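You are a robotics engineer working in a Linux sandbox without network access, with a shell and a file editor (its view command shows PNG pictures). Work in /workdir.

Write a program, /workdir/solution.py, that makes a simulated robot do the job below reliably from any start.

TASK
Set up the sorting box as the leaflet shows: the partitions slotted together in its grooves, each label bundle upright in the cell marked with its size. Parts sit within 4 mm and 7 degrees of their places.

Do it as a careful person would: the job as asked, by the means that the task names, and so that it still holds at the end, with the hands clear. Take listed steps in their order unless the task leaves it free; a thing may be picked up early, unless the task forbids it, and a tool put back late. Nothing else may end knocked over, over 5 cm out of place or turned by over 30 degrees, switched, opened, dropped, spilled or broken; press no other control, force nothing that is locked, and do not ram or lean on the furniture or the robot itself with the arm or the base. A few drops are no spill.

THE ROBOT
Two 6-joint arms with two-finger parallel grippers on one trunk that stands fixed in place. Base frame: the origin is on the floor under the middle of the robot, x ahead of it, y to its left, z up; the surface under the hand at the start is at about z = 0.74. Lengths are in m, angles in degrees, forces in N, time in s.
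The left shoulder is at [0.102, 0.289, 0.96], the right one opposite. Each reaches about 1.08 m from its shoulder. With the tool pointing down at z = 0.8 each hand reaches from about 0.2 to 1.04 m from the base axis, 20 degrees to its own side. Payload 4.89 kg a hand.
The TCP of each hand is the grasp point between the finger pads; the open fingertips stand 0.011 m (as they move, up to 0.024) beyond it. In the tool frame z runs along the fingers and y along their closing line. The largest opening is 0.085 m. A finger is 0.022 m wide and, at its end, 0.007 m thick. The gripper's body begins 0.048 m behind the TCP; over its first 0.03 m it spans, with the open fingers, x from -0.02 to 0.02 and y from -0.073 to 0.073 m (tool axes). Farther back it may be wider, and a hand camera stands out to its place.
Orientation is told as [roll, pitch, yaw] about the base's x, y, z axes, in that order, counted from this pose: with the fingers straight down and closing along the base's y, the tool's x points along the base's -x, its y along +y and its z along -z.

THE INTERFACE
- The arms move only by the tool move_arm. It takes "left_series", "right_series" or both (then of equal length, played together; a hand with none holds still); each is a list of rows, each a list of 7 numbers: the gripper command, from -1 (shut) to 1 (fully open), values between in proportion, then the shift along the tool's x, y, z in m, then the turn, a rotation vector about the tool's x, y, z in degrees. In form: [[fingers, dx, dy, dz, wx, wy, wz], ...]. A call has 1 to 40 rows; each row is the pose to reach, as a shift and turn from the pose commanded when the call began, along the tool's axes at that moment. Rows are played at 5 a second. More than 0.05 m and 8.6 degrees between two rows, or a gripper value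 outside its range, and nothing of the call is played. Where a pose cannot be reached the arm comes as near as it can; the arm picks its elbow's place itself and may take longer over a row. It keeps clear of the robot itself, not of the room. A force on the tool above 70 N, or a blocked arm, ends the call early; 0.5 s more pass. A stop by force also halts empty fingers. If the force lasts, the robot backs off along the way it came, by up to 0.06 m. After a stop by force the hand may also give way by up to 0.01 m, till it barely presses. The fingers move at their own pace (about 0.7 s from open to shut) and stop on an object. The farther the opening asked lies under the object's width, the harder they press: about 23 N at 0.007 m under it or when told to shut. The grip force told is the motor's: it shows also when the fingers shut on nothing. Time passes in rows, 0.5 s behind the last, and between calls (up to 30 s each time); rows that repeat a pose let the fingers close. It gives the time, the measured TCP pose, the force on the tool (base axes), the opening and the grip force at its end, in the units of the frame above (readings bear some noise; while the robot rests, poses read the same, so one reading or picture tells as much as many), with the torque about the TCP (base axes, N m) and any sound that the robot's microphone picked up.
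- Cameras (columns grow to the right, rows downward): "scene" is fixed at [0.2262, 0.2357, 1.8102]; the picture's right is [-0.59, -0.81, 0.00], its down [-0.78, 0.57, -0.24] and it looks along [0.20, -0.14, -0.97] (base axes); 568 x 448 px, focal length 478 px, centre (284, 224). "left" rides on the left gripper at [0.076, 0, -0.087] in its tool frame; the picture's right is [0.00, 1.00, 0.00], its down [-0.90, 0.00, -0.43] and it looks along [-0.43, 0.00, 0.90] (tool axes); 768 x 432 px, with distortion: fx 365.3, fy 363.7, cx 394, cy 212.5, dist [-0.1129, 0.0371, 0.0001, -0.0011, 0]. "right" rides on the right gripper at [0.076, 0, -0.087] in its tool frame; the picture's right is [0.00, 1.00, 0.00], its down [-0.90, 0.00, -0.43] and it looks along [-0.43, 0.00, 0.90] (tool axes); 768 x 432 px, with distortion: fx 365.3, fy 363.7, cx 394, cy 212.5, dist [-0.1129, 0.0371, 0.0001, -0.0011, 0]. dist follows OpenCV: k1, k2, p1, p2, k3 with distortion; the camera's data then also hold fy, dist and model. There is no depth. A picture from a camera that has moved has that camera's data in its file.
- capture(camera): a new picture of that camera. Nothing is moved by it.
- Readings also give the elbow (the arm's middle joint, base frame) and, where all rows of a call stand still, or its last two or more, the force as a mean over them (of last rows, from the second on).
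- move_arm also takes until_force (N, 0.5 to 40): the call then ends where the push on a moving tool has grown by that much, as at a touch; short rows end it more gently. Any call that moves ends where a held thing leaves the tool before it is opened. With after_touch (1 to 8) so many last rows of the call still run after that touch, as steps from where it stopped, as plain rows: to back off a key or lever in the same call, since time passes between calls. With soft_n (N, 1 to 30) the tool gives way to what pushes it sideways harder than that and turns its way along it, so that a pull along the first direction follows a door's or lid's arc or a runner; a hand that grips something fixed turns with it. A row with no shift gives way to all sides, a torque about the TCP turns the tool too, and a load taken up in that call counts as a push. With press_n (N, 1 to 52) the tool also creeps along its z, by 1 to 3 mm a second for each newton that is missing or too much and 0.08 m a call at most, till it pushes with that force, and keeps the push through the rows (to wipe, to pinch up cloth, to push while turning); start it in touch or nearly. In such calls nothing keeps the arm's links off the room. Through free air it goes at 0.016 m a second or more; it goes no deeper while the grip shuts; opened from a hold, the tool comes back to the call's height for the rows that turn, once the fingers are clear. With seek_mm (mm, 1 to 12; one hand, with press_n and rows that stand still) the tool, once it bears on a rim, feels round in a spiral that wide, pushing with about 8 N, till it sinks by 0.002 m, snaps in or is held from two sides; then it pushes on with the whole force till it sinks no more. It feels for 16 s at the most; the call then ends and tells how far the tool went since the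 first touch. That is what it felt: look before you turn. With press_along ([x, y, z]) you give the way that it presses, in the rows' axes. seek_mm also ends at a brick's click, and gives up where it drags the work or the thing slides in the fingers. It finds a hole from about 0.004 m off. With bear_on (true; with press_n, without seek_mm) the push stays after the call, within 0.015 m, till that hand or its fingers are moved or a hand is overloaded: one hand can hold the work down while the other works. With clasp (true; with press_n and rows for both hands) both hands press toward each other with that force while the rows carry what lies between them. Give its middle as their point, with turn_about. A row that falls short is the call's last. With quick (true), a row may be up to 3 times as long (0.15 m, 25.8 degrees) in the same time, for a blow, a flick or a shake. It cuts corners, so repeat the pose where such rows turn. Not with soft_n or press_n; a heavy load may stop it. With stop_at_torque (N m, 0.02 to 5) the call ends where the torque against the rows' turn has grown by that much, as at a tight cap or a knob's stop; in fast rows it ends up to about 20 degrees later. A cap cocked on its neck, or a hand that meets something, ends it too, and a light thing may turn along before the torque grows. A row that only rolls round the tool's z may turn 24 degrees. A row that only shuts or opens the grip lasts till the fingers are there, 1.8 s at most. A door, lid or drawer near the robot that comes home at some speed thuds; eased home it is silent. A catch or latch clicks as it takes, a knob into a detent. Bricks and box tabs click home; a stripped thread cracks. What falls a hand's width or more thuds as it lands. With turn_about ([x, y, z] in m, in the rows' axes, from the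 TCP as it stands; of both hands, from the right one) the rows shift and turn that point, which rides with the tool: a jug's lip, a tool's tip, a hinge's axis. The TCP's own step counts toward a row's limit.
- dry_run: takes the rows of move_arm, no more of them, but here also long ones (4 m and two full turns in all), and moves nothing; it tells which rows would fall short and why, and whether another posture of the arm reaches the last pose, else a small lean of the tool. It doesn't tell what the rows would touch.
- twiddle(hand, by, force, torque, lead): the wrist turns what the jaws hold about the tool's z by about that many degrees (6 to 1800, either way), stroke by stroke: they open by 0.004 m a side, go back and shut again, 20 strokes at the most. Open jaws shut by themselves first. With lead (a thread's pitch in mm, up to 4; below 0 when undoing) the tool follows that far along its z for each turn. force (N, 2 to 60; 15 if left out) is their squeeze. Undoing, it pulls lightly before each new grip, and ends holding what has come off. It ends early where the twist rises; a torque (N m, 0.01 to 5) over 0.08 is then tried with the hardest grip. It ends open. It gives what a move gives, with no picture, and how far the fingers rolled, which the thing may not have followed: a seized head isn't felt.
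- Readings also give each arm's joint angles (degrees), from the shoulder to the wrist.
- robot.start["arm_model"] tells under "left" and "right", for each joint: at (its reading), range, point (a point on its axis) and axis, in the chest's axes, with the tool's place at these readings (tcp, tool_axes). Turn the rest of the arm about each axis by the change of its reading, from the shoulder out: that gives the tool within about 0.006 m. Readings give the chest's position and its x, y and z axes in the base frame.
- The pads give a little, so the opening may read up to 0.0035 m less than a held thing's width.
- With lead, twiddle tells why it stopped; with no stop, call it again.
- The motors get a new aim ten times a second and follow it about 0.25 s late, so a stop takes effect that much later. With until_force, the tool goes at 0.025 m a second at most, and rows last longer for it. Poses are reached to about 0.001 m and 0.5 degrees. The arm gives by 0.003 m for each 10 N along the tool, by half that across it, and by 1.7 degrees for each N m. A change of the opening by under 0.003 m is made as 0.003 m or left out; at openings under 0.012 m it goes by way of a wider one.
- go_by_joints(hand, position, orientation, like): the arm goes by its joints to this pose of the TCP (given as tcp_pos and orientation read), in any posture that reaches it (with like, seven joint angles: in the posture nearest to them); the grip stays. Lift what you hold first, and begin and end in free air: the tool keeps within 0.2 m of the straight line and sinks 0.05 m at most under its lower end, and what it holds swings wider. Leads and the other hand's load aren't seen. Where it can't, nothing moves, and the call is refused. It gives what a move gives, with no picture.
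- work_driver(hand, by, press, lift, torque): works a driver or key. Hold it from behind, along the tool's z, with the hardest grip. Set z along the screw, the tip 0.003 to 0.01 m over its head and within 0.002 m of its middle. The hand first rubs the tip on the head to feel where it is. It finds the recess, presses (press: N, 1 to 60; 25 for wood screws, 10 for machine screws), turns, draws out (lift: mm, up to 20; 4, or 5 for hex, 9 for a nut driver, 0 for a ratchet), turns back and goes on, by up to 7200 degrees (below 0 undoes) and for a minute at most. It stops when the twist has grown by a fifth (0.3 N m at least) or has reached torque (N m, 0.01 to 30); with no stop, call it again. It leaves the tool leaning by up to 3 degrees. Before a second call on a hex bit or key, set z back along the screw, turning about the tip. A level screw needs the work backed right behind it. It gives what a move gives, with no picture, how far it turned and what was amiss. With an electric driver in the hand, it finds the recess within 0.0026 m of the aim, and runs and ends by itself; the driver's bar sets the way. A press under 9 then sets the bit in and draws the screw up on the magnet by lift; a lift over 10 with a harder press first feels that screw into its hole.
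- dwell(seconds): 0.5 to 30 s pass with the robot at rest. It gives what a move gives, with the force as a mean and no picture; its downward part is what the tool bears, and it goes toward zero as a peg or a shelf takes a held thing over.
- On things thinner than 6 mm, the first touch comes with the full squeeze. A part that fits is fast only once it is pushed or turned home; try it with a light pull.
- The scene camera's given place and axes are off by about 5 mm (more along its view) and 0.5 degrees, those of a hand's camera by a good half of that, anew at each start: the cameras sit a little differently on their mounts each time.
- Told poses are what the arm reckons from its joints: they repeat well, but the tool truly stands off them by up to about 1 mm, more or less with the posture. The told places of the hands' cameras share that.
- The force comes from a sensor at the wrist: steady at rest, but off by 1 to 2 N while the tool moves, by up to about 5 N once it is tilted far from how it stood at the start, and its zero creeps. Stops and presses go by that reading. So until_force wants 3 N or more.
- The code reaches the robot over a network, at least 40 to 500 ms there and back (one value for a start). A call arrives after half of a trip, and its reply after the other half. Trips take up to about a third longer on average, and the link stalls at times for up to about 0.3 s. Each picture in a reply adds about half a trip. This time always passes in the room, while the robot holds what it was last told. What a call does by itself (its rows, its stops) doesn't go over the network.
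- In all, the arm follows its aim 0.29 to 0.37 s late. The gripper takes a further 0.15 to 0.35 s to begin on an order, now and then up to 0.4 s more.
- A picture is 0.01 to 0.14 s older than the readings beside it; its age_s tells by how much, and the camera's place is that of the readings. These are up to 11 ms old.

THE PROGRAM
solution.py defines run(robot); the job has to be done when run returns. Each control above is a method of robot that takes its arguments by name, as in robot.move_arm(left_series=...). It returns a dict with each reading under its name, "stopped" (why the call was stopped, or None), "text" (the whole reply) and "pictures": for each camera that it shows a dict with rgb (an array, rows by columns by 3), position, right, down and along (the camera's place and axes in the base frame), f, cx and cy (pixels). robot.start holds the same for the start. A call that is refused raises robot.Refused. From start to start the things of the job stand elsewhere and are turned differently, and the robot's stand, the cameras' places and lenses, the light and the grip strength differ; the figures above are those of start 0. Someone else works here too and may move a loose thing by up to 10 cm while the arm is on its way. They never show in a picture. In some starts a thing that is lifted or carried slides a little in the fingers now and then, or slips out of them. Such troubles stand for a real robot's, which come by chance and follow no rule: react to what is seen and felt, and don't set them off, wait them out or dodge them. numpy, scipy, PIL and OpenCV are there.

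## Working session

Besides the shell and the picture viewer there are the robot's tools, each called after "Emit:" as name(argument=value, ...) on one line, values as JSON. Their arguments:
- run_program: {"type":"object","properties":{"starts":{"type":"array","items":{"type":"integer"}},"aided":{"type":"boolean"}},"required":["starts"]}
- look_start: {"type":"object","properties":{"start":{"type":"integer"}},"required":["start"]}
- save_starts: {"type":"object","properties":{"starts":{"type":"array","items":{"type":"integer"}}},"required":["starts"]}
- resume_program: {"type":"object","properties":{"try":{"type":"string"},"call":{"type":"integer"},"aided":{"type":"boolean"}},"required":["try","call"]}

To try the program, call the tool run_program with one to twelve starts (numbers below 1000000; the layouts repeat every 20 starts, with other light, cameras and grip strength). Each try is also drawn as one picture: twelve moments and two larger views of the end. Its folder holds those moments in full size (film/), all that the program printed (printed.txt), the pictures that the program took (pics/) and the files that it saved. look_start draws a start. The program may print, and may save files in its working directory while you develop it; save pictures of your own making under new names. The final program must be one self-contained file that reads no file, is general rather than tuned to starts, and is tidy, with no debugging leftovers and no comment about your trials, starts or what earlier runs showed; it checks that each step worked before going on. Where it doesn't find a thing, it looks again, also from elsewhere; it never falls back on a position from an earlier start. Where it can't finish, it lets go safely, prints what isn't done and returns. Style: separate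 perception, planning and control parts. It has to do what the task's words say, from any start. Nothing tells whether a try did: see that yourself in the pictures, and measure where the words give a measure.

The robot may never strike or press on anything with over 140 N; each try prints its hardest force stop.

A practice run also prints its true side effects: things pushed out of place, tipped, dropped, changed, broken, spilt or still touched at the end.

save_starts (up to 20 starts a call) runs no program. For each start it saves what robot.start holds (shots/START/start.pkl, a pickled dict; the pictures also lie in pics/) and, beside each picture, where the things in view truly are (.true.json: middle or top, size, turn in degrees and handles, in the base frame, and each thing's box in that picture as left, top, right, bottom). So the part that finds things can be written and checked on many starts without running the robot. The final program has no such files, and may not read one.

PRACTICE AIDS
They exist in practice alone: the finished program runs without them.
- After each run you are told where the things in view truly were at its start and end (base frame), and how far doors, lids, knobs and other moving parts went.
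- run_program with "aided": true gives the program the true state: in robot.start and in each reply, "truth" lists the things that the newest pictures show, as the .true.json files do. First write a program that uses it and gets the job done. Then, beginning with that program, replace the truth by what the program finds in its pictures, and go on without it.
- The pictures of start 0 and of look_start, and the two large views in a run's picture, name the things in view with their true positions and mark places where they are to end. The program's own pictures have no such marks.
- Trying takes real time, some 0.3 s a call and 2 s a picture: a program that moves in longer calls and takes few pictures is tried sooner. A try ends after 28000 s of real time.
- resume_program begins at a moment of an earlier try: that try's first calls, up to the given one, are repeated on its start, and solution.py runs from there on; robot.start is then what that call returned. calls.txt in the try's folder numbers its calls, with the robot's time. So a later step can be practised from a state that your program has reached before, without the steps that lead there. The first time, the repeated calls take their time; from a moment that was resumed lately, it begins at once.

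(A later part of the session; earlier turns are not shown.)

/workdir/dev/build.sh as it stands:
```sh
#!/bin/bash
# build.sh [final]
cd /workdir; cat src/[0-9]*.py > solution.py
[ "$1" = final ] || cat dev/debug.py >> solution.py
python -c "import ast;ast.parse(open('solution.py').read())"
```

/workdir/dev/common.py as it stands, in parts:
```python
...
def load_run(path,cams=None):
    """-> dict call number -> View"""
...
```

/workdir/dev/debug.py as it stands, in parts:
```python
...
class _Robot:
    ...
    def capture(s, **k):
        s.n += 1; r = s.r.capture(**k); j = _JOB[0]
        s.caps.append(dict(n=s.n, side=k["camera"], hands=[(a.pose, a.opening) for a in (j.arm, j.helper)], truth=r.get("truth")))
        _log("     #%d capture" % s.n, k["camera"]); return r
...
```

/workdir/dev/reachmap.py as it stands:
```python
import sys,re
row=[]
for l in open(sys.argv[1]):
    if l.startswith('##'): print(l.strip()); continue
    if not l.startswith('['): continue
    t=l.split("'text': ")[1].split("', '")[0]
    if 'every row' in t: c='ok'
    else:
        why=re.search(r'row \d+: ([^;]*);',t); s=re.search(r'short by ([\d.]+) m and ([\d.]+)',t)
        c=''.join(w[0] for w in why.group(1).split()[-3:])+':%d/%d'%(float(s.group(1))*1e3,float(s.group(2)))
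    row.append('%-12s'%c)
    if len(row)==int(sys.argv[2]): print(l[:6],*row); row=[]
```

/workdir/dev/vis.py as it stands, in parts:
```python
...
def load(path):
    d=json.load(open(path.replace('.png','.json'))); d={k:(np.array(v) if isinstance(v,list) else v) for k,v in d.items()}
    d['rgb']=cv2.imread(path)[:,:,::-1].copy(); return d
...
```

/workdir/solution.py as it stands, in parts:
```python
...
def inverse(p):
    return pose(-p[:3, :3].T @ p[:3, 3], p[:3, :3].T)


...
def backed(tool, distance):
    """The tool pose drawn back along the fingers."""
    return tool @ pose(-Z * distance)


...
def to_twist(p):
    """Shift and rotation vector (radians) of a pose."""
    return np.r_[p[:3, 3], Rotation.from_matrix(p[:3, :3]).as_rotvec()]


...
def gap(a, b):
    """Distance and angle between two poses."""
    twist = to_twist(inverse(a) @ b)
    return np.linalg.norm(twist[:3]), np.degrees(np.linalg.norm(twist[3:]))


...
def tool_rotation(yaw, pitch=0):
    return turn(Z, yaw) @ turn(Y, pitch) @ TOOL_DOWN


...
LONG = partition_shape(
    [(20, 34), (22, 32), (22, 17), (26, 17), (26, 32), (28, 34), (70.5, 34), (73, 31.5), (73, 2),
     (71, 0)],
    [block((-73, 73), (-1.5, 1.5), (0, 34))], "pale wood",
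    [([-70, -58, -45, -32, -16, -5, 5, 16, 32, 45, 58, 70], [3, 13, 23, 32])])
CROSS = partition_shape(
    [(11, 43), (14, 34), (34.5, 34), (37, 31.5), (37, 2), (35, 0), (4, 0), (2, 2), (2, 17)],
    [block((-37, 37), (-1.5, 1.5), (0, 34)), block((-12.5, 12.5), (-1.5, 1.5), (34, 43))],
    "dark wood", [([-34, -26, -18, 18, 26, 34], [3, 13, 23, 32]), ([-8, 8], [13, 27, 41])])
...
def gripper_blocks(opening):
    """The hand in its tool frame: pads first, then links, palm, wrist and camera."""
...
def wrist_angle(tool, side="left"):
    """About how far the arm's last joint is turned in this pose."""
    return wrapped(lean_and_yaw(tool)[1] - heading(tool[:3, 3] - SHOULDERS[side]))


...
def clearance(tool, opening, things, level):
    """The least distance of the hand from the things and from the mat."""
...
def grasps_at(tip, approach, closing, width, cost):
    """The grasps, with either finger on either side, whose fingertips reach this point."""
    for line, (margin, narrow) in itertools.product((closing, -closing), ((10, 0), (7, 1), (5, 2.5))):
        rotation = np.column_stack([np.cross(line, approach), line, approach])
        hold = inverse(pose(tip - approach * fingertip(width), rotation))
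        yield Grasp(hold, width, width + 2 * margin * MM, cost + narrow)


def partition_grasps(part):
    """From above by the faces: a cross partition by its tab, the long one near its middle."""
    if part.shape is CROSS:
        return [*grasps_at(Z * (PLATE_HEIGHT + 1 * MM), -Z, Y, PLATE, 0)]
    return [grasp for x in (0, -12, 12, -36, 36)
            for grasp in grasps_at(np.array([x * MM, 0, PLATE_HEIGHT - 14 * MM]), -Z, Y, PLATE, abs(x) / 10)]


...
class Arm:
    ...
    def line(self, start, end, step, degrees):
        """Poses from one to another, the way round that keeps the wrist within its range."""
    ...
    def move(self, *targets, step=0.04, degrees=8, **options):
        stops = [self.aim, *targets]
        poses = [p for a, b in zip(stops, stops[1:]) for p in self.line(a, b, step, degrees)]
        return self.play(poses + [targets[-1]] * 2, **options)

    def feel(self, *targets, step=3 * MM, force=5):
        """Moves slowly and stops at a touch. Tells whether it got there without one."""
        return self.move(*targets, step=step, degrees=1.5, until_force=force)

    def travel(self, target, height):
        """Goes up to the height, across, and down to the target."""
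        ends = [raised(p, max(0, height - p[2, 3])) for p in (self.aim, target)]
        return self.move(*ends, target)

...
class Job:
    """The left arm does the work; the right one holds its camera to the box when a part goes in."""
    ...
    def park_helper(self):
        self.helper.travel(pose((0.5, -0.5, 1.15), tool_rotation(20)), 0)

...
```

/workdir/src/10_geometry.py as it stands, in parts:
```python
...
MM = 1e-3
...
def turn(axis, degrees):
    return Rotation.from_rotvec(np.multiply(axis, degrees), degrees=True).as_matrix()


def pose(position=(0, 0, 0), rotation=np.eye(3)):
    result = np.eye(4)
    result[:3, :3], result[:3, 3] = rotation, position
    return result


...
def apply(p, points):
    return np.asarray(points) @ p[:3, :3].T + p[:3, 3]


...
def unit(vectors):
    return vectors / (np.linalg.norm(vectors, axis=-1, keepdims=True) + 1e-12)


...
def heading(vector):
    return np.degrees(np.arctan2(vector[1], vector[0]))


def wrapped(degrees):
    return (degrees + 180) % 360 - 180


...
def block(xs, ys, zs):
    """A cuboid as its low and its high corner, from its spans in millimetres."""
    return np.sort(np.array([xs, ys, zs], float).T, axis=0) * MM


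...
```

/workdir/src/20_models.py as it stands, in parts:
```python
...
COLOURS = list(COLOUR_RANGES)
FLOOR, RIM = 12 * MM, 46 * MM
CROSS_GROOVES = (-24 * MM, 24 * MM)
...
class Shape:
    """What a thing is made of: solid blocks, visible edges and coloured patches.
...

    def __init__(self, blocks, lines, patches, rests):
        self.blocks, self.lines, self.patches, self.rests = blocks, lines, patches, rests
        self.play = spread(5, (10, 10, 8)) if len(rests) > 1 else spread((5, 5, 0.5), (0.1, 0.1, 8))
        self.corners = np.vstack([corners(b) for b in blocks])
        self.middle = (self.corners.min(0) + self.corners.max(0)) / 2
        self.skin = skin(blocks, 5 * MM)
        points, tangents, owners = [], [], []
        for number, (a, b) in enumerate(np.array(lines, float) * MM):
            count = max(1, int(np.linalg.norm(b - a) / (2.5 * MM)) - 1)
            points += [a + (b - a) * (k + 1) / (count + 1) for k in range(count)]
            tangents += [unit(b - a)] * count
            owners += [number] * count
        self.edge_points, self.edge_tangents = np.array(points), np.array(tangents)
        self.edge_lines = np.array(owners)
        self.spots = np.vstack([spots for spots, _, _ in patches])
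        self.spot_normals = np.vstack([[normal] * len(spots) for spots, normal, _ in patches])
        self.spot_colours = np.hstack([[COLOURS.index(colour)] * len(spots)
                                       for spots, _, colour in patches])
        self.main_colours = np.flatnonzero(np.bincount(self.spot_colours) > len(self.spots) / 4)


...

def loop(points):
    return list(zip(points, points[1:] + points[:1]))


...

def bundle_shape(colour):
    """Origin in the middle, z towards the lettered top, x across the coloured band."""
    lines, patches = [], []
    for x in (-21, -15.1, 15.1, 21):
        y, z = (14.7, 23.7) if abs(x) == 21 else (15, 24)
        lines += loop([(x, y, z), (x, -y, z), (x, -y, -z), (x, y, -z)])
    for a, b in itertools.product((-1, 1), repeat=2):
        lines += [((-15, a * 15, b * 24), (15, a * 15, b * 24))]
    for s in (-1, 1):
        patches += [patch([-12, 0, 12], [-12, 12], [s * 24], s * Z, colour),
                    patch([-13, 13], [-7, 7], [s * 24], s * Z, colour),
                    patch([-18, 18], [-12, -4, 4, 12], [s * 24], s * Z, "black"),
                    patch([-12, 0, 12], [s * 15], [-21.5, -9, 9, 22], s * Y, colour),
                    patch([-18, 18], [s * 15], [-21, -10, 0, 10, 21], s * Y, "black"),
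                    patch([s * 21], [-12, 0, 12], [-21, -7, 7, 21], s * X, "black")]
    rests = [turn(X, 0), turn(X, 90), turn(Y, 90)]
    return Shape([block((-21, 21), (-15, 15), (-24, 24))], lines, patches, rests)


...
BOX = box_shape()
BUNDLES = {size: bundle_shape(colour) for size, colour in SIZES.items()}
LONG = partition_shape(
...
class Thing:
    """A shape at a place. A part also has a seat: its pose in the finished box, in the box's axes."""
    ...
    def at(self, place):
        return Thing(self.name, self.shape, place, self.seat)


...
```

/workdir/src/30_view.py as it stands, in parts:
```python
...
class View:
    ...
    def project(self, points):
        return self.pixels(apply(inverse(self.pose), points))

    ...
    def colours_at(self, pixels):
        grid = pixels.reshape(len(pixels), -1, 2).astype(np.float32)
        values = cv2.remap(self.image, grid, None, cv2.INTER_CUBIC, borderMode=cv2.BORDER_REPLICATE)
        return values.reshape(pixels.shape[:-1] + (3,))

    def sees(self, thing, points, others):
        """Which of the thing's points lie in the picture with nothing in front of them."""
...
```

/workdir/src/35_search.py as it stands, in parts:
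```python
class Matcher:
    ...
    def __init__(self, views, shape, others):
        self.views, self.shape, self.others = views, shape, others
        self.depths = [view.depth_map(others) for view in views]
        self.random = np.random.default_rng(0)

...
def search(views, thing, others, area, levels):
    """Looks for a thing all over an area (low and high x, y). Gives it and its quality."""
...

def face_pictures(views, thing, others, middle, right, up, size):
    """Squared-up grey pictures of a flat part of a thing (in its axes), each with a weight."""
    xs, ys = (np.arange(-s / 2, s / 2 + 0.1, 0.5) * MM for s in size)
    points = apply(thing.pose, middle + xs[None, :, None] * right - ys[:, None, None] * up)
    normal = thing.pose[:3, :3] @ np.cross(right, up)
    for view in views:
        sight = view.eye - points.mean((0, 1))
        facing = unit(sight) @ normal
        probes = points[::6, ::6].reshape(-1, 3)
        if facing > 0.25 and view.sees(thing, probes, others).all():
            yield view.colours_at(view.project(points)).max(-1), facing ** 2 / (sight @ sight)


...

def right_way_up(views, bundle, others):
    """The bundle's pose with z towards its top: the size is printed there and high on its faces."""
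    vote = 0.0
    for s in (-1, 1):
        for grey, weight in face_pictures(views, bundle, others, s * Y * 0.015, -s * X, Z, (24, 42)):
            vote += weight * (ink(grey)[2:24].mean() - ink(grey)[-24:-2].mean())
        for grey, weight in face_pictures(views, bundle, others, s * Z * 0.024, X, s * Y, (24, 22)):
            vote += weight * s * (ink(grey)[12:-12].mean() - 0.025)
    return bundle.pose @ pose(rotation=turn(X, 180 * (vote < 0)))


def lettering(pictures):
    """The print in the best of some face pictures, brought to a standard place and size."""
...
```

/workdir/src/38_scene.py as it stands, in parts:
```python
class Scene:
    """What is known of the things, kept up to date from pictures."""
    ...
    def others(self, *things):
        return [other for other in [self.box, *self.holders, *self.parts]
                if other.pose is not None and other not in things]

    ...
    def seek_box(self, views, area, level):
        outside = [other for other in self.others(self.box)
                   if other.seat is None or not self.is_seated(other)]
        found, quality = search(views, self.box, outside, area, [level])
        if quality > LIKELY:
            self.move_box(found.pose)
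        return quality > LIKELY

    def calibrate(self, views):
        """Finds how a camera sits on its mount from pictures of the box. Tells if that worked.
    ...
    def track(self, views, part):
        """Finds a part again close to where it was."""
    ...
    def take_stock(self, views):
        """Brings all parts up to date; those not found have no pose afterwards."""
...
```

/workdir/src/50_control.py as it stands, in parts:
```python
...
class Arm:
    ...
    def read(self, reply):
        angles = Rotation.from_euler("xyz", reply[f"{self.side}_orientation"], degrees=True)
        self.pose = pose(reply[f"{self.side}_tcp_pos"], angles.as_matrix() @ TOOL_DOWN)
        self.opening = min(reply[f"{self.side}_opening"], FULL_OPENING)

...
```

View /workdir/tmp/m.png

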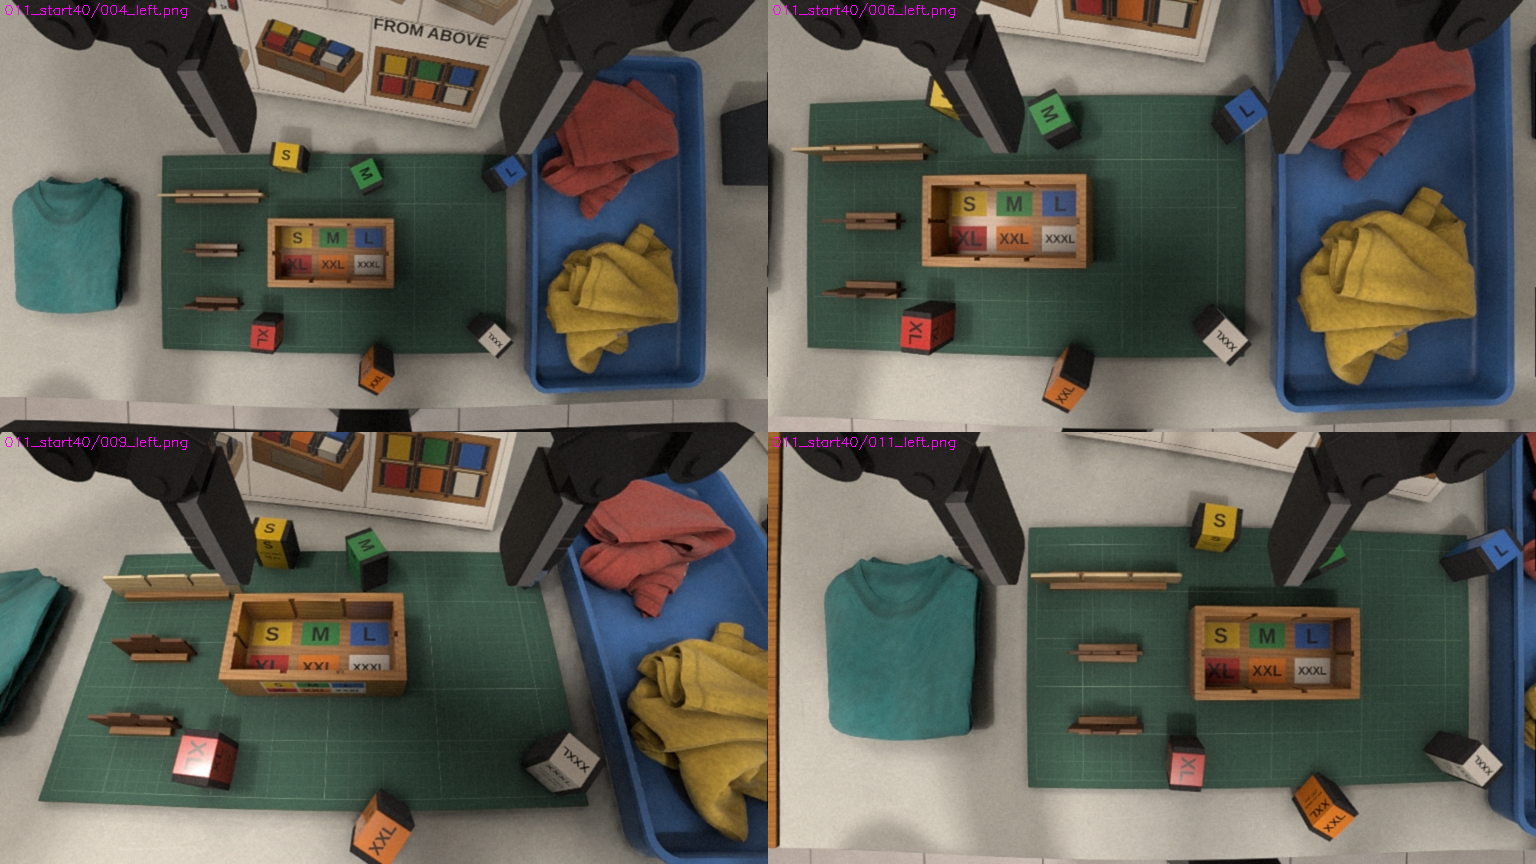

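View /workdir/runs/011_start40/film.png

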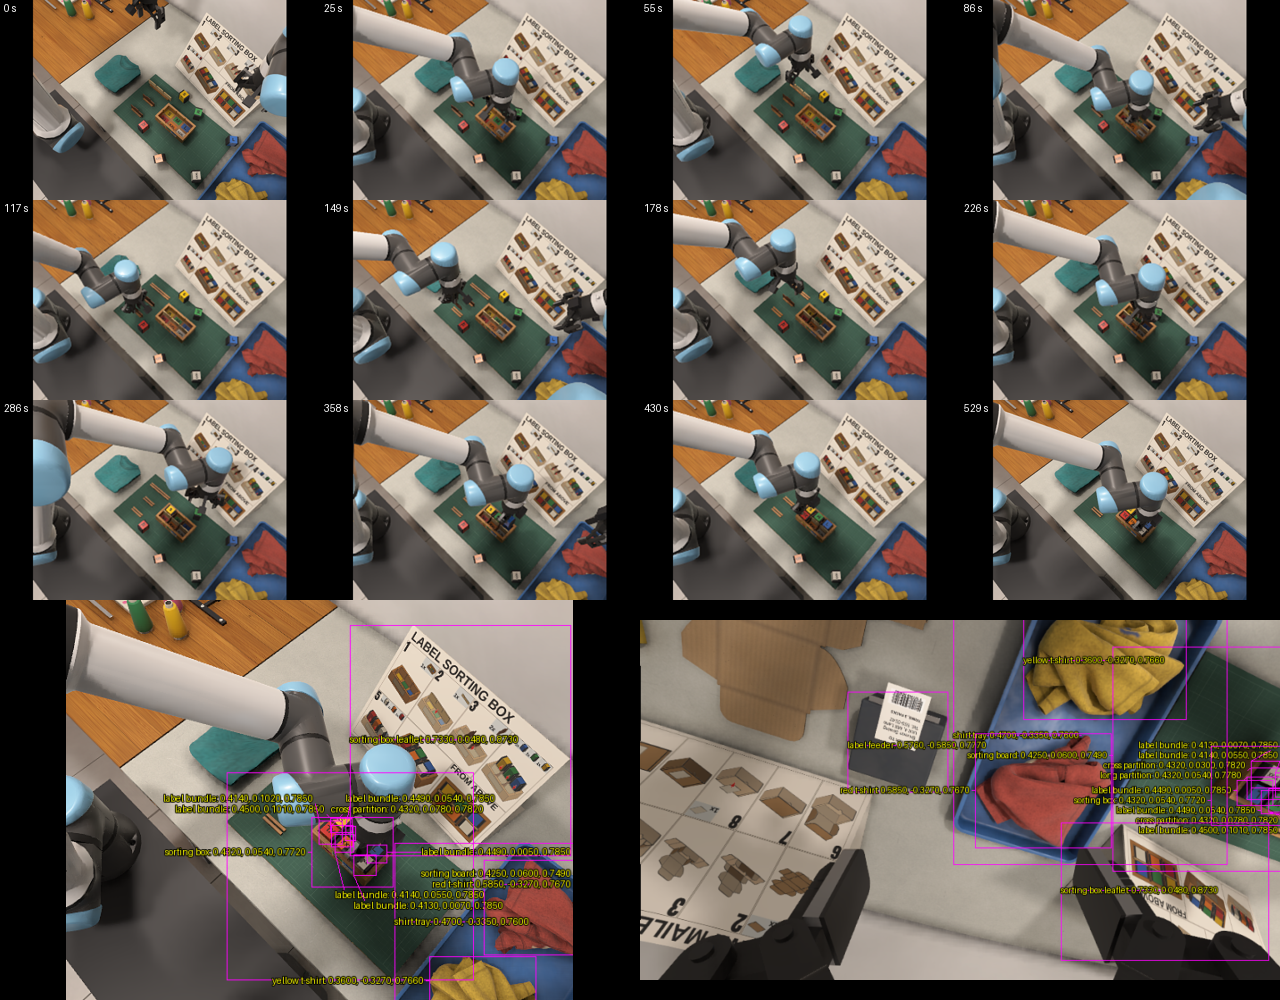

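```bash
cd /workdir && for d in runs/01[01]*; do echo == $d; grep -B4 -A3 "left the tool" $d/log.txt | sed -E 's/ +/ /g; s/\[ /[/g; s/ \]/]/g' | cut -c1-210; done; python dev/reachmap.py 2>/dev/null; tail -30 solution.py
```

```text
== runs/010_start27
 193.2 > pick right cross partition
 196.9 #77 l rows 6 at [480.8 218. 843.5] off [-0.3 0.5 -0.2] [0.1 -0.1 0.1] op 22.8 F [-0.1 0.1 -0.1] j7 99 
 200.1 #78 l rows 11 feel at [481.8 217.8 807.7] off [-0.1 -0.1 0.6] [0.2 -0.1 0.1] op 22.8 F [-0.3 -0.1 0.1] j7 99 
 202.5 #79 l rows 5 at [481.5 217.8 807.8] off [-0.1 0.2 0.4] [-0. -0.1 0.1] op 3.1 F [-1.8 -0.1 0.2] j7 99 
 204.1 #80 l rows 7 at [481.5 217.2 825.6] off [0.6 0.2 2.5] [0.2 -0.1 0.1] op 0.0 F [-0.5 0. -0.2] j7 99 stopped in row 5 (left hand): the held thing left the tool; the commanded pose is now the measured one 
 206.3 #81 l rows 6 at [481.7 217.2 888.8] off [-0. -0.2 -0.2] [0. 0. 0.] op 0.0 F [-0.4 -0.1 -0.7] j7 99 
 206.3 < pick False
 207.9 #82 r rows 3 at [499.7 -500. 1150.1] off [0.3 0.1 -0.1] [-0.1 0. -0.2] op 85.0 F [-0.1 0.3 0.6] j7 -48 
== runs/011_start40
 110.5 > pick left cross partition
 113.8 #50 l rows 6 at [353. 218.5 844.] off [-0.2 0.1 0.4] [-0.1 0.2 0.1] op 23.1 F [0.2 0.3 -0.1] j7 102 
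 116.8 #51 l rows 11 feel at [353.6 218. 809.2] off [0.1 0.1 0.2] [-0.1 0.2 0.1] op 23.1 F [-0.2 0.8 0.] j7 102 
 119.2 #52 l rows 5 at [353.6 218. 809.2] off [0. 0.1 0.2] [-0.1 0.2 0.1] op 2.9 F [-0.2 0.6 -0.2] j7 102 
 121.4 #53 l rows 7 at [353.6 218.1 829.1] off [-0.1 0.1 0.2] [-0.1 0.1 0.1] op 0.0 F [0.2 0.2 -0.8] j7 102 stopped in row 7 (left hand): the held thing left the tool; the commanded pose is now the measured one
 123.4 #54 l rows 6 at [353.3 218.2 889.1] off [-0.1 0.3 0.2] [0. 0. 0.] op 0.0 F [-0.3 0.4 -0.4] j7 102 
 123.4 < pick False
 124.8 #55 r rows 3 at [499.9 -500.3 1150.3] off [0.2 -0.2 -0.3] [0. 0. 0.1] op 85.0 F [0.3 0.3 -0.1] j7 -48 
== runs/011_start42
== runs/011_start43
== runs/011_start45
== runs/011_start46
 600.3 #284 l rows 7 at [401.6 -194.1 828.1] off [0.3 0.2 -0.1] [-0.1 0.1 -0.2] op 30.0 F [-0.4 0.3 -0.5] j7 50 
 602.2 #285 l rows 6 at [401.6 -193.8 889.6] off [0.3 0.4 -0.2] [-0.1 0. -0.1] op 30.0 F [-0.8 -0.5 -0.7] j7 50 
 602.2 < pick True
 602.2 > set_down bundle L
 603.6 #286 l rows 5 at [401.9 -196.2 833.3] off [0.2 -0.5 -0.2] [0. -0. -0.1] op 0.0 F [-0.3 0. 0.2] j7 50 stopped in row 5 (left hand): the held thing left the tool; the commanded pose is now the measured one
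 606.0 #287 l rows 16 feel at [402. -196.2 821.3] off [0.1 -0.5 -15.2] [0. 0. -0.1] op 0.0 F [-0.5 0. 1.6] j7 50 stopped in row 9 (left hand): the force on the tool changed by as much as was asked; the commande
 606.0 > let_go
 608.4 #288 l rows 5 at [401.9 -196.2 821.4] off [0.1 0. -0.1] [0. 0. 0.] op 49.7 F [0. 0.4 0.2] j7 50 
== runs/011_start54
    def do(self):
        self.survey(calibrate=True)
        for part in self.scene.parts:
            self.install(part)


def run(robot):
    job = Job(robot)
    try:
        job.do()
    except (GiveUp, robot.Refused) as reason:
        print("Not done:", reason)
    job.park_helper()

def run(robot):
    job=Job(robot); arm=job.arm; job.park_helper()
    arm.travel(pose((0.45,0,0.95),tool_rotation(0)),1.1)
    out=open('reach.txt','w'); shown=set()
    def dry(t):
        ps=arm.line(arm.aim,t,0.1,30)
        rows=[[1.0,*w[:3].tolist(),*np.degrees(w[3:]).tolist()] for w in (to_twist(inverse(arm.aim)@p) for p in ps)]
        r=robot.dry_run(left_series=rows)
        print(t[:3,3],{k:v for k,v in r.items() if k!='pictures'},file=out); return r
    for name,R in (('y0',tool_rotation(0)),('y-90',tool_rotation(-90)),('lean-y',turn(X,45)@tool_rotation(-90)),('lean+y',turn(X,-45)@tool_rotation(-90)),('lean-x',turn(Y,-45)@tool_rotation(0))):
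        print('##',name,file=out)
        for x in (0.22,0.28,0.34,0.4,0.46):
            for y in (-0.36,-0.28,-0.2,-0.12,0,0.12):
                dry(pose((x,y,0.89 if name[0]=='y' else 0.8),R))
    rows=[[1.0,0.04*k,-0.03*k,0,0,0,0] for k in range(1,10)]
    print(robot.move_arm(left_series=rows)['text'],file=out)
```

```bash
cd /workdir && cat > dev/faces.py <<'EOF'
exec(open('/workdir/dev/common.py').read())
import re
out=[]
for run_ in sys.argv[1:]:
    V,ns,cams=load_run(run_)
    sc=Scene(); views=[V[n] for n in ns[:9]]
    sc.seek_box(views[:1],((0.22,-0.35),(0.77,0.35)),0.749); sc.calibrate(views)
    sv=views[:5]+views[-1:]
    sc.take_stock(sv)
    lines=open(run_+'/log.txt').read().split('\n'); done=set()
    for i,l in enumerate(lines):
        m=re.search(r'> look_closely (bundle \w+)',l)
        if m and m.group(1) not in done:
            done.add(m.group(1))
            cs=[int(re.search(r'#(\d+)',k).group(1)) for k in lines[i:i+8] if 'capture' in k][:2]
            part=[p for p in sc.parts if p.name==m.group(1)][0]
            if part.pose is None: continue
            ok=sc.track([V[c] for c in cs],part)
            out.append(dict(run=run_,name=part.name,pose=part.pose,close=cs,survey=ns[:5]+[ns[8]],vp={n:V[n].pose for n in cs+ns[:9]},others=[(o.name,o.pose) for o in sc.others(part) if o.name!='holder']))
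    for part in sc.parts[3:]:
        if part.name not in done and part.pose is not None:
            out.append(dict(run=run_,name=part.name,pose=part.pose,close=[],survey=ns[:5]+[ns[8]],vp={n:V[n].pose for n in ns[:9]},others=[(o.name,o.pose) for o in sc.others(part) if o.name!='holder']))
    print(run_,len(out),flush=True)
pickle.dump(out,open('tmp/faces.pkl','wb'))
EOF
python dev/faces.py runs/010_start27 runs/011_start4{0,2,3,5,6} runs/011_start54
cat > dev/faces2.py <<'EOF'
exec(open('/workdir/dev/common.py').read())
D=pickle.load(open('tmp/faces.pkl','rb')); R={}
rows=[]
for d in D:
    if not d['close'] or d['run'][-2:] not in sys.argv[1:]: continue
    V=R.setdefault(d['run'],load_run(d['run'])[0])
    for n,p in d['vp'].items(): V[n].pose=p
    t=Thing(d['name'],BUNDLES[d['name'].split()[1]],d['pose']); views=[V[n] for n in d['close']+d['survey']]
    ims=[]
    for s in (1,-1):
        for args in ((s*Z*0.024,X,s*Y,(30,30)),(s*Y*0.015,-s*X,Z,(30,48))):
            P=sorted(face_pictures(views,t,[],*args),key=lambda p:-p[1])[:2]
            for k in range(2):
                im=np.zeros((97,61),np.uint8)
                if k<len(P): g=P[k][0]; im[:g.shape[0]]=np.clip(g/np.percentile(g,90)*220,0,255)
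                ims.append(np.pad(im,1))
    rows.append(np.hstack(ims))
while len(rows)%2: rows.append(rows[0]*0)
h=len(rows)//2
cv2.imwrite('tmp/m.png',cv2.resize(np.hstack([np.vstack(rows[:h]),np.vstack(rows[h:])]),None,fx=1.5,fy=1.5,interpolation=cv2.INTER_CUBIC))
EOF
python dev/faces2.py 40 42
```

```text
runs/010_start27 6
runs/011_start40 12
runs/011_start42 18
runs/011_start43 24
runs/011_start45 30
runs/011_start46 36
runs/011_start54 42
```

View /workdir/tmp/m.png

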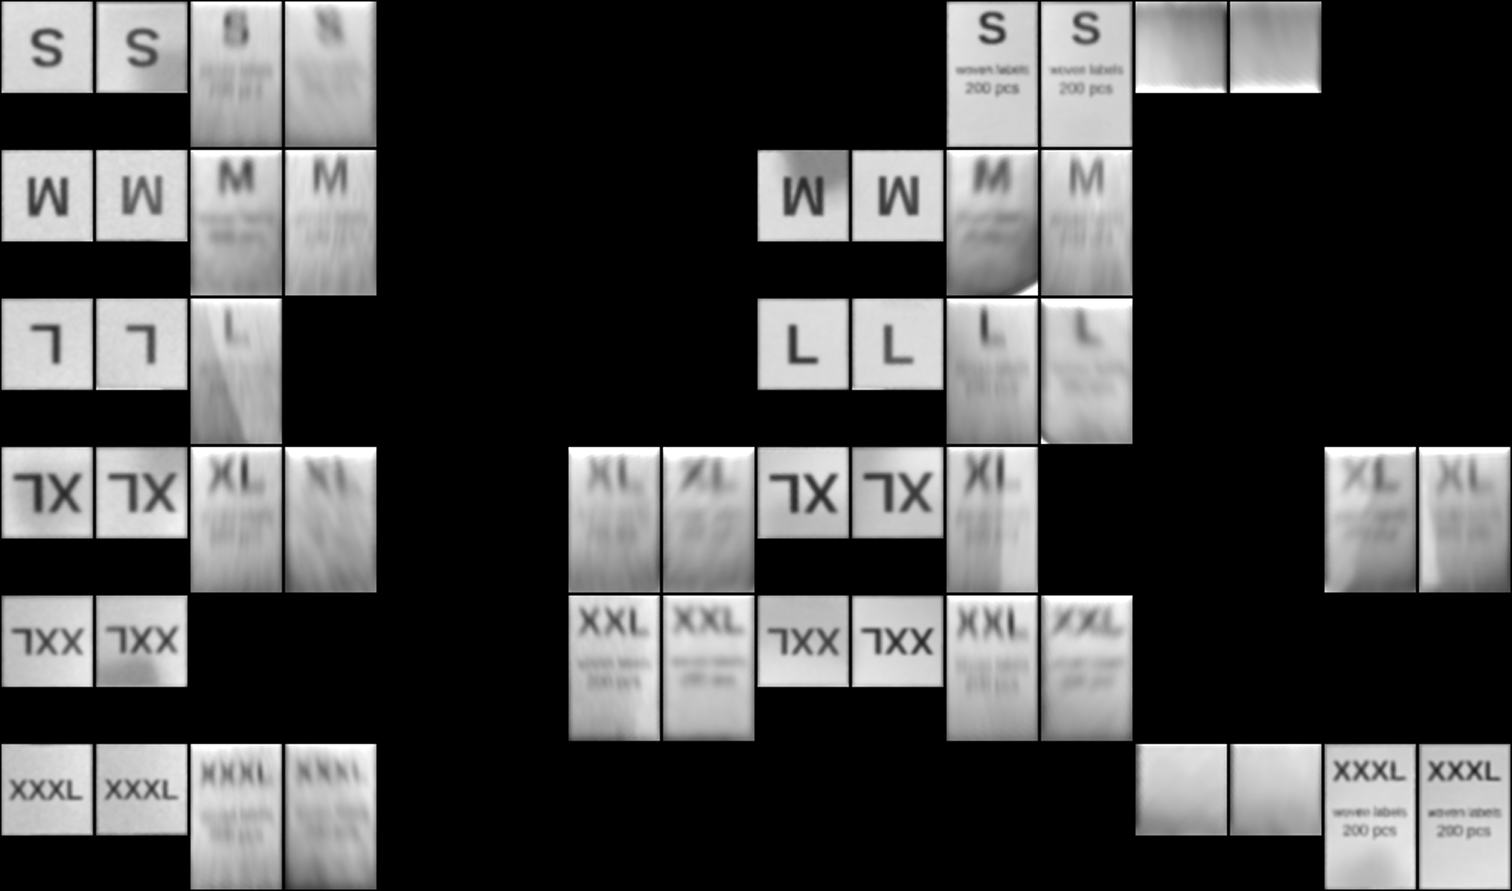

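```bash
cd /workdir && tail -5 runs/012_start43/reach.txt | cut -c1-900; grep -n "fell short\|short" runs/011_start43/log.txt | head -5 | cut -c1-250; awk '$1>100' runs/011_start43/log.txt | grep -A12 "grasp bundle S" | tail -32 | sed -E 's/ +/ /g; s/\[ /[/g; s/ \]/]/g' | cut -c1-170
python - <<'EOF'
import re
s=open('src/20_models.py').read()
s=s.replace('''FLOOR, RIM = 12 * MM''','''# Width and strokes of the printed letters, for a height of 1.
LETTERS = {
    "S": (0.97, [[(0.77, 0.75), (0.67, 0.89), (0.48, 0.93), (0.28, 0.89), (0.19, 0.74), (0.29, 0.6),
                  (0.68, 0.45), (0.81, 0.29), (0.71, 0.12), (0.48, 0.07), (0.25, 0.11), (0.14, 0.26)]]),
    "M": (1.21, [[(0.19, 0.05), (0.2, 0.92), (0.3, 0.92), (0.6, 0.08), (0.91, 0.92), (1.01, 0.92), (1.02, 0.05)]]),
    "L": (0.89, [[(0.2, 0.95), (0.2, 0.08), (0.78, 0.08)]]),
    "X": (0.97, [[(0.14, 0.05), (0.8, 0.95)], [(0.17, 0.95), (0.83, 0.05)]])}
FLOOR, RIM = 12 * MM''',1)
s=s.replace('''    def __init__(self, blocks, lines, patches, rests):
        self.blocks, self.lines, self.patches, self.rests = blocks, lines, patches, rests
''','''    def __init__(self, blocks, lines, patches, rests, prints=()):
        self.blocks, self.lines, self.patches, self.rests, self.prints = blocks, lines, patches, rests, prints
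''')
s=s.replace('''def loop(points):''','''def lettering(text, height, middle, right, up):
    """Text printed on a face: points on the face, its normal, and the ink there with a mean of 0."""
    starts = np.cumsum([0] + [LETTERS[letter][0] for letter in text])
    scale = min(height, 25 / starts[-1])
    strokes = [(np.add(stroke, (start - starts[-1] / 2, -0.5)) * scale + (14, 8)) * 8
               for letter, start in zip(text, starts) for stroke in LETTERS[letter][1]]
    canvas = cv2.polylines(np.zeros((129, 225), np.float32), [np.int32(s + 0.5) for s in strokes], False, 1,
                           int(1.6 * scale))
    ink = cv2.GaussianBlur(canvas, (0, 0), 5)[::4, 8:-8:4]
    rows, columns = np.indices(ink.shape).reshape(2, -1, 1) / 2
    points = (middle + (columns - 13) * right + (rows - 8) * up) * MM
    return points, np.cross(right, up), unit((ink - ink.mean()).ravel())


def loop(points):''',1)
s=s.replace('def bundle_shape(colour):','def bundle_shape(size, colour):')
s=s.replace('''    return Shape([block((-21, 21), (-15, 15), (-24, 24))], lines, patches, rests)''','''    prints = [lettering(size, 13, Z * 24, X, Y)]
    prints += [lettering(size, 10.7, s * Y * 15 + Z * 15, -s * X, Z) for s in (-1, 1)]
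    return Shape([block((-21, 21), (-15, 15), (-24, 24))], lines, patches, rests, prints)''')
s=s.replace('bundle_shape(colour) for','bundle_shape(size, colour) for')
open('src/20_models.py','w').write(s)
s=open('src/35_search.py').read()
s=s[:s.index('def face_pictures')]+'''def legibility(views, thing, others):
    """Evidence that the thing's prints are where its pose puts them; below 0 if they are not."""
    evidence = 0.0
    for view, (points, normal, ink) in itertools.product(views, thing.shape.prints):
        points = apply(thing.pose, points)
        sight = view.eye - points.mean(0)
        facing = unit(sight) @ thing.pose[:3, :3] @ normal
        if facing > 0.25 and view.sees(thing, points[::37], others).mean() > 0.85:
            darkness = -np.log(view.colours_at(view.project(points)).max(-1).clip(1))
            likeness = darkness @ ink / np.sqrt(len(ink) * (darkness.var() + 0.03 ** 2))
            evidence += (likeness - 0.3) * facing ** 2 / (sight @ sight)
    return evidence


def right_way_round(views, bundle, others):
    """Of the bundle's four poses with the same outline, the one that its prints bear out."""
    poses = [bundle.pose @ pose(rotation=turn(axis, 180)) for axis in (0 * Z, Z, X, Y)]
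    return max(poses, key=lambda p: legibility(views, bundle.at(p), others) + 0.1 * p[2, 2])


'''
open('src/35_search.py','w').write(s)
s=open('src/38_scene.py').read().replace('right_way_up','right_way_round'); open('src/38_scene.py','w').write(s)
EOF
cat > dev/faces3.py <<'EOF'
exec(open('/workdir/dev/common.py').read())
D=pickle.load(open('tmp/faces.pkl','rb')); R={}
for d in D:
    V=R.setdefault(d['run'],load_run(d['run'])[0])
    for n,p in d['vp'].items(): V[n].pose=p
    t=Thing(d['name'],BUNDLES[d['name'].split()[1]],d['pose'])
    lay=int(d['run'][-2:])%20
    T=[x for f in glob.glob('shots/%d/pics/*.true.json'%lay) for x in json.load(open(f))['things'] if x['name']=='label bundle']
    tr=min(T,key=lambda x:np.linalg.norm(np.array(x['centre'])-t.middle))
    s='%s %-12s true yaw %4.0f tilt %3d d %.0f'%(d['run'][-2:],d['name'],tr['yaw'],tr['tilt'],1e3*np.linalg.norm(np.array(tr['centre'])-t.middle))
    for key in ('survey','close'):
        views=[V[n] for n in d[key]]
        if not views: continue
        ps=[t.pose@pose(rotation=turn(a,180)) for a in (0*Z,Z,X,Y)]
        e=np.array([legibility(views,t.at(p),[]) for p in ps]); p=ps[e.argmax()]
        s+=' | %s dyaw %4.0f up %.1f'%(np.sort(e)[::-1].round(1),wrapped(heading(p[:3,0])-tr['yaw']),p[2,2])
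    print(s)
EOF
python dev/faces3.py
```

```text
right_joint angles: [-27.7, -9.0, 0.0, 97.2, 88.5, 90.1, -47.5]
right_elbow: [0.0039, -0.3831, 1.38]
left joints allow a turn about the tool's z of: [0.0, 0.0]
chest position: [0.0001, -0.0001, 0.9601]
chest axes: [[1.0, 0.0, 0.0], [0.0, 1.0, 0.0], [0.0, 0.0, 1.0]]
 189.6 grasp bundle S ('[0. 0. 33.4] [127.3 127.3 0.]', np.float64(0.042), np.float64(0.062), 2.0)
 189.6 > look_closely bundle S
 191.8 #93 l rows 7 at [515.4 -46.6 888.7] off [0.3 0.5 -0.2] [0.2 0.1 0.2] op 85.0 F [-0.3 -1. 0.3] j7 72 
 191.8 #94 capture left
 195.3 #95 l rows 13 at [515.3 -46.6 888.2] off [0.6 -0.2 0.3] [0.3 0.1 0.] op 85.0 F [-0.1 -0.3 -0.4] j7 -8 
 195.3 #96 capture left
 195.3 follow bundle S q1.08 [-0.3 0.3 0.2] [0.1 0.1 -0.4]
 195.3 track bundle S True seated False [-1.3 -68.9 -12.] [-0.1 -0. -42.2]
 195.3 < look_closely True
 195.3 grasp bundle S ('[0. 0. 33.4] [127.3 127.3 0.]', np.float64(0.042), np.float64(0.062), 2.0)
 195.3 > pick bundle S
 198.3 #97 l rows 6 at [515.5 -46.7 840.9] off [-0. 0.2 0.1] [0.2 -0.2 0.1] op 62.0 F [0.3 0.2 -0.1] j7 -9 
 201.2 #98 l rows 11 feel at [515.2 -46.6 805.6] off [0.3 0. 0.4] [0.2 -0.2 0.1] op 62.0 F [-0.4 -0.1 0.7] j7 -9 
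 203.5 #99 l rows 5 at [515.3 -46.6 805.7] off [0.2 0.1 0.2] [0.1 -0.2 0.1] op 41.8 F [0.1 0.1 -0.2] j7 -9 
 205.7 #100 l rows 7 at [515.3 -46.7 826.] off [0.1 0. -0.1] [0.1 -0.1 0.1] op 41.8 F [0.2 0. -0.8] j7 -9 
 207.6 #101 l rows 6 at [515.2 -46.6 888.4] off [0.2 0. 0.1] [0. -0.1 0.1] op 41.8 F [-0.6 0.2 -1.3] j7 -9 
 207.6 < pick True
 207.6 > insert bundle S
 212.4 #102 r rows 20 at [554.3 -271. 930.8] off [-0.2 -0.4 0.2] [0. -0.1 0.] op 85.0 F [-0.7 0.5 0.1] j7 -141 
 215.1 #103 l rows 10 at [446.3 -45.7 884.] off [0.2 -0.3 -0.1] [0. -0.1 0.2] op 41.8 F [0.2 -0.1 -1.2] j7 37 
 217.3 #104 l rows 7 feel at [446.4 -45.6 872.3] off [0.1 -0.2 -0.4] [0. -0.1 -0.2] op 41.8 F [-0.1 0.7 -0.5] j7 38 
 217.3 #105 capture left
27 bundle S     true yaw  -91 tilt   0 d 2 | [17.6 17.4 -1.  -1. ] dyaw   -0 up 1.0 | [27.5 26.2 -0.8 -0.8] dyaw   -0 up 1.0
27 bundle M     true yaw  111 tilt   0 d 2 | [19.8 11.8 -0.5 -0.5] dyaw    0 up 1.0 | [28.9 15.3 -0.5 -0.5] dyaw    0 up 1.0
27 bundle L     true yaw   53 tilt   0 d 2 | [22.8 -0.6 -0.6 -7.2] dyaw    0 up 1.0 | [27.7 -0.7 -0.7 -8.6] dyaw    0 up 1.0
27 bundle XL    true yaw  -61 tilt   0 d 2 | [15.  -0.8 -0.8 -1.5] dyaw    1 up 1.0 | [28.3 -0.3 -0.3 -0.4] dyaw    1 up 1.0
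27 bundle XXL   true yaw -133 tilt   0 d 2 | [19.4 10.1 -1.6 -1.6] dyaw   -0 up 1.0 | [28.4 12.1 -0.8 -0.8] dyaw   -0 up 1.0
27 bundle XXXL  true yaw  101 tilt   0 d 2 | [11.5  8.4 -1.6 -1.6] dyaw   -0 up 1.0 | [28.  17.6 -0.5 -0.5] dyaw   -0 up 1.0
40 bundle S     true yaw  -98 tilt   0 d 1 | [12.6 11.9 -1.4 -1.4] dyaw    1 up 1.0 | [27.6 26.1 -0.8 -0.8] dyaw    1 up 1.0
40 bundle M     true yaw -154 tilt   0 d 0 | [17.9 11.  -1.1 -1.1] dyaw    0 up 1.0 | [29.2 14.9 -0.5 -0.5] dyaw    0 up 1.0
40 bundle L     true yaw  -54 tilt   0 d 0 | [ 7.  -0.1 -0.1 -4.7] dyaw    0 up 1.0 | [29.5 -0.8 -0.8 -7.1] dyaw    0 up 1.0
40 bundle XL    true yaw  175 tilt   0 d 1 | [19.1 -2.1 -2.1 -2.3] dyaw   -0 up 1.0 | [28.8  0.2 -0.6 -0.6] dyaw   -0 up 1.0
40 bundle XXL   true yaw  -35 tilt  18 d 1 | [12.3  5.3 -1.5 -1.5] dyaw   -0 up 1.0 | [27.3 13.5 -1.8 -1.8] dyaw   -0 up 1.0
40 bundle XXXL  true yaw   45 tilt   0 d 1 | [16.3 11.7 -0.9 -0.9] dyaw    0 up 1.0 | [27.7 17.  -0.6 -0.6] dyaw    0 up 1.0
42 bundle S     true yaw  106 tilt  90 d 1 | [ 8.4  8.4 -8.2 -8.3] dyaw   -0 up 0.0 | [20.  20.  -9.3 -9.3] dyaw  180 up 0.0
42 bundle M     true yaw  148 tilt   0 d 1 | [25.1 14.4 -1.2 -1.2] dyaw   -0 up 1.0 | [28.7 15.1 -0.6 -0.6] dyaw   -0 up 1.0
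42 bundle L     true yaw  123 tilt   0 d 1 | [15.5 -1.3 -1.3 -4.2] dyaw    0 up 1.0 | [29.6 -0.6 -0.6 -7.2] dyaw    0 up 1.0
42 bundle XL    true yaw -171 tilt   0 d 1 | [11.3 -0.7 -0.7 -3. ] dyaw   -1 up 1.0 | [28.6  0.9 -0.5 -0.5] dyaw   -1 up 1.0
42 bundle XXL   true yaw  -60 tilt   0 d 1 | [12.   6.7 -1.6 -1.6] dyaw   -0 up 1.0 | [29.3 11.4 -0.7 -0.7] dyaw   -0 up 1.0
42 bundle XXXL  true yaw  -56 tilt  90 d 1 | [ 4.1  4.1 -8.  -8.3] dyaw  180 up 0.0 | [ 20.7  20.7 -10.6 -10.6] dyaw  180 up 0.0
43 bundle S     true yaw   48 tilt   0 d 1 | [17.5 16.7 -0.9 -0.9] dyaw   -0 up 1.0 | [28.4 27.2 -0.7 -0.7] dyaw   -0 up 1.0
43 bundle M     true yaw -126 tilt  90 d 2 | [  7.3   7.3 -11.9 -12. ] dyaw  180 up 0.0 | [ 23.7  23.7 -14.2 -14.2] dyaw  180 up 0.0
43 bundle L     true yaw  -92 tilt   0 d 1 | [24.2 -0.6 -0.6 -5.8] dyaw   -0 up 1.0
43 bundle XL    true yaw  115 tilt   0 d 1 | [15.2  0.6 -1.6 -1.6] dyaw   -0 up 1.0
43 bundle XXL   true yaw -176 tilt   0 d 1 | [11.7  6.9 -3.2 -3.2] dyaw   -0 up 1.0
43 bundle XXXL  true yaw   97 tilt   0 d 1 | [12.8  7.1 -1.1 -1.1] dyaw   -0 up 1.0
45 bundle S     true yaw   46 tilt   0 d 1 | [23.9 22.9 -0.7 -0.7] dyaw    0 up 1.0
45 bundle M     true yaw -151 tilt   0 d 1 | [13.6  9.4 -1.  -1. ] dyaw   -0 up 1.0
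45 bundle L     true yaw  139 tilt   0 d 1 | [14.4 -0.5 -0.5 -6.5] dyaw    0 up 1.0
45 bundle XL    true yaw   72 tilt   0 d 1 | [14.9 -0.6 -0.6 -1.5] dyaw    0 up 1.0
45 bundle XXL   true yaw -171 tilt   0 d 1 | [23.7 11.9 -1.3 -1.3] dyaw    0 up 1.0
45 bundle XXXL  true yaw   31 tilt   0 d 1 | [19.9 13.7 -1.2 -1.2] dyaw   -1 up 1.0
46 bundle S     true yaw  -48 tilt  17 d 1 | [16.2 15.9 -1.6 -1.6] dyaw    1 up 1.0 | [29.1 27.9 -1.3 -1.3] dyaw    1 up 1.0
46 bundle M     true yaw  116 tilt   0 d 2 | [11.9  5.4 -1.4 -1.4] dyaw    1 up 1.0 | [30.7 15.7 -0.8 -0.8] dyaw    1 up 1.0
46 bundle L     true yaw   98 tilt   0 d 1 | [ 9.6 -1.5 -1.5 -1.6] dyaw    0 up 1.0 | [ 29.    0.    0.  -10.4] dyaw    0 up 1.0
46 bundle XL    true yaw -175 tilt   0 d 1 | [24.9  1.2 -1.4 -1.4] dyaw   -1 up 1.0
46 bundle XXL   true yaw  174 tilt   0 d 1 | [13.8  6.9 -1.2 -1.2] dyaw    0 up 1.0
46 bundle XXXL  true yaw   -1 tilt   0 d 1 | [16.5 11.9 -2.  -2. ] dyaw    1 up 1.0
54 bundle S     true yaw  108 tilt   0 d 1 | [ 9.7  8.8 -0.7 -0.7] dyaw -180 up 1.0 | [29.5 28.4  0.   0. ] dyaw    0 up 1.0
54 bundle M     true yaw  122 tilt   0 d 1 | [ 3.3  1.8 -0.8 -0.8] dyaw -179 up 1.0 | [30.6 15.2  0.   0. ] dyaw    1 up 1.0
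54 bundle L     true yaw -166 tilt   0 d 1 | [16.8 -1.5 -1.5 -2.9] dyaw    1 up 1.0 | [30.9  0.   0.  -7.9] dyaw    1 up 1.0
54 bundle XL    true yaw -121 tilt   0 d 1 | [19.1  1.5 -1.2 -1.2] dyaw    0 up 1.0 | [30.2 -0.6 -0.6 -2.2] dyaw    0 up 1.0
54 bundle XXL   true yaw  116 tilt   0 d 1 | [10.5  3.2  0.   0. ] dyaw    1 up 1.0 | [29.9 12.4  0.   0. ] dyaw    1 up 1.0
54 bundle XXXL  true yaw -131 tilt   0 d 1 | [ 8.3  5.4 -1.7 -1.7] dyaw    1 up 1.0 | [29.6 18.1  0.   0. ] dyaw    1 up 1.0
```

```bash
cd /workdir && grep -v "^\[" runs/012_start43/reach.txt | grep -v "^##" | head -8 | cut -c1-700; grep -m1 "would meet" runs/012_start43/reach.txt | cut -c1-900
dev/build.sh final; cat >> solution.py <<'EOF'

def run(robot):
    job=Job(robot); arm=job.arm; h=job.helper; job.park_helper()
    arm.travel(pose((0.45,0,0.95),tool_rotation(0)),1.1)
    out=open('reach.txt','w')
    def dry(t,arm=arm,g=1.0):
        ps=arm.line(arm.aim,t,0.1,30)
        rows=[[g,*w[:3].tolist(),*np.degrees(w[3:]).tolist()] for w in (to_twist(inverse(arm.aim)@p) for p in ps)]
        r=robot.dry_run(**{arm.side+'_series':rows})
        print(t[:3,3],{k:v for k,v in r.items() if k!='pictures'},file=out); return r
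    for park in (pose((0.42,-0.72,1.15),tool_rotation(-30)),pose((0.25,-0.8,1.2),tool_rotation(-60))):
      print('## park',h.travel(park,0),file=out)
      for name,R in (('y0',tool_rotation(0)),('y-90',tool_rotation(-90)),('lean+y',turn(X,-45)@tool_rotation(-90)),('lean-x',turn(Y,-45)@tool_rotation(0))):
        print('##',name,file=out)
        for x in (0.22,0.28,0.34,0.4):
            for y in (-0.36,-0.28,-0.2,-0.12,0,0.2):
                dry(pose((x,y,0.89 if name[0]=='y' else 0.8),R))
    job.park_helper()
    for shape,name in ((LONG,'long'),(CROSS,'cross')):
      for flip in (1,-1):
        for swap in (0,1):
            H=pose((0.47,0,0.97),turn(X,-45)@turn(Z,90-90*flip))
            gl=partition_grasps(Thing('',shape))[0]
            if shape is LONG: gr=list(grasps_at(np.array([55*flip,1*flip,17])*MM,Y*flip,Z,0.034,0))[3*swap]
            else: gr=list(grasps_at(np.array([0,1*flip,17])*MM,Y*flip,X,0.074,0))[3*swap]
            if flip<0: continue
            arm.travel(pose((0.47,0.25,1.1),tool_rotation(0)),0)
            h.grip=gr.width
            ok=h.travel(H@inverse(gr.hold),0)
            for k in (0,3):
                gl=partition_grasps(Thing('',shape))[k]; arm.grip=gl.opening
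                t=H@inverse(gl.hold)
                print('##',name,swap,k,'right',ok,wrist_angle(h.pose,'right'),wrist_angle(t),'clear',clearance(t,gl.opening,[Thing('',Shape(gripper_blocks(gr.width),LONG.lines,LONG.patches,[1]),h.pose)],0),file=out)
                arm.travel(backed(t,0.08),0)
                r=dry(t,arm,2*gl.opening/0.085-1)
                print('## moved',arm.feel(t,step=0.01),gap(arm.pose,t),file=out)
                robot.capture(camera='left'); robot.capture(camera='right')
                arm.move(backed(t,0.12))
            h.move(backed(h.aim,0.1))
EOF
```

```text
time: 17.0
left_tcp_pos: [0.2064, -0.1825, 0.9497]
left_orientation: [0.1, 0.0, 0.0]
left_contact_force: [0.3, 0.3, -0.2]
left_ft_torque: [-0.03, 0.04, -0.01]
left_opening: 0.0853
left_grasp_force: 0.1
left_joint angles: [63.9, 20.7, 0.0, 94.3, 114.9, 90.1, 63.9]
[ 0.22 -0.36  0.89] {'stopped': None, 'text': 'left hand would fall short: row 4, 5 (row 4: the arm would meet the other arm; short by 0.047 m and 0.0 degrees; no clear posture reaches the last pose from here; it does with the tool turned by [0.0, 30.0, 0.0] degrees about the base axes)', 'left hand would fall short': 'row 4, 5 (row 4: the arm would meet the other arm; short by 0.047 m and 0.0 degrees; no clear posture reaches the last pose from here; it does with the tool turned by [0.0, 30.0, 0.0] degrees about the base axes)', 'truth': [{'name': 'long partition', 'centre': [0.505, 0.068, 0.766], 'size': [0.146, 0.003, 0.034], 'yaw': -90.0, 'tilt': 0, 'foot_top_z': [0.749, 0.783]}, {'name': 'cross partition', 'centre': [0.43, 0.068, 0.77], 'size': [0.074, 0.003, 0.043], 'yaw': -90.0, 'tilt': 0, 'foot_top_z': [0.749, 0.792]}, {'name': 'cross partition', 'centre': [0.355, 0.068, 0.77], '
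```

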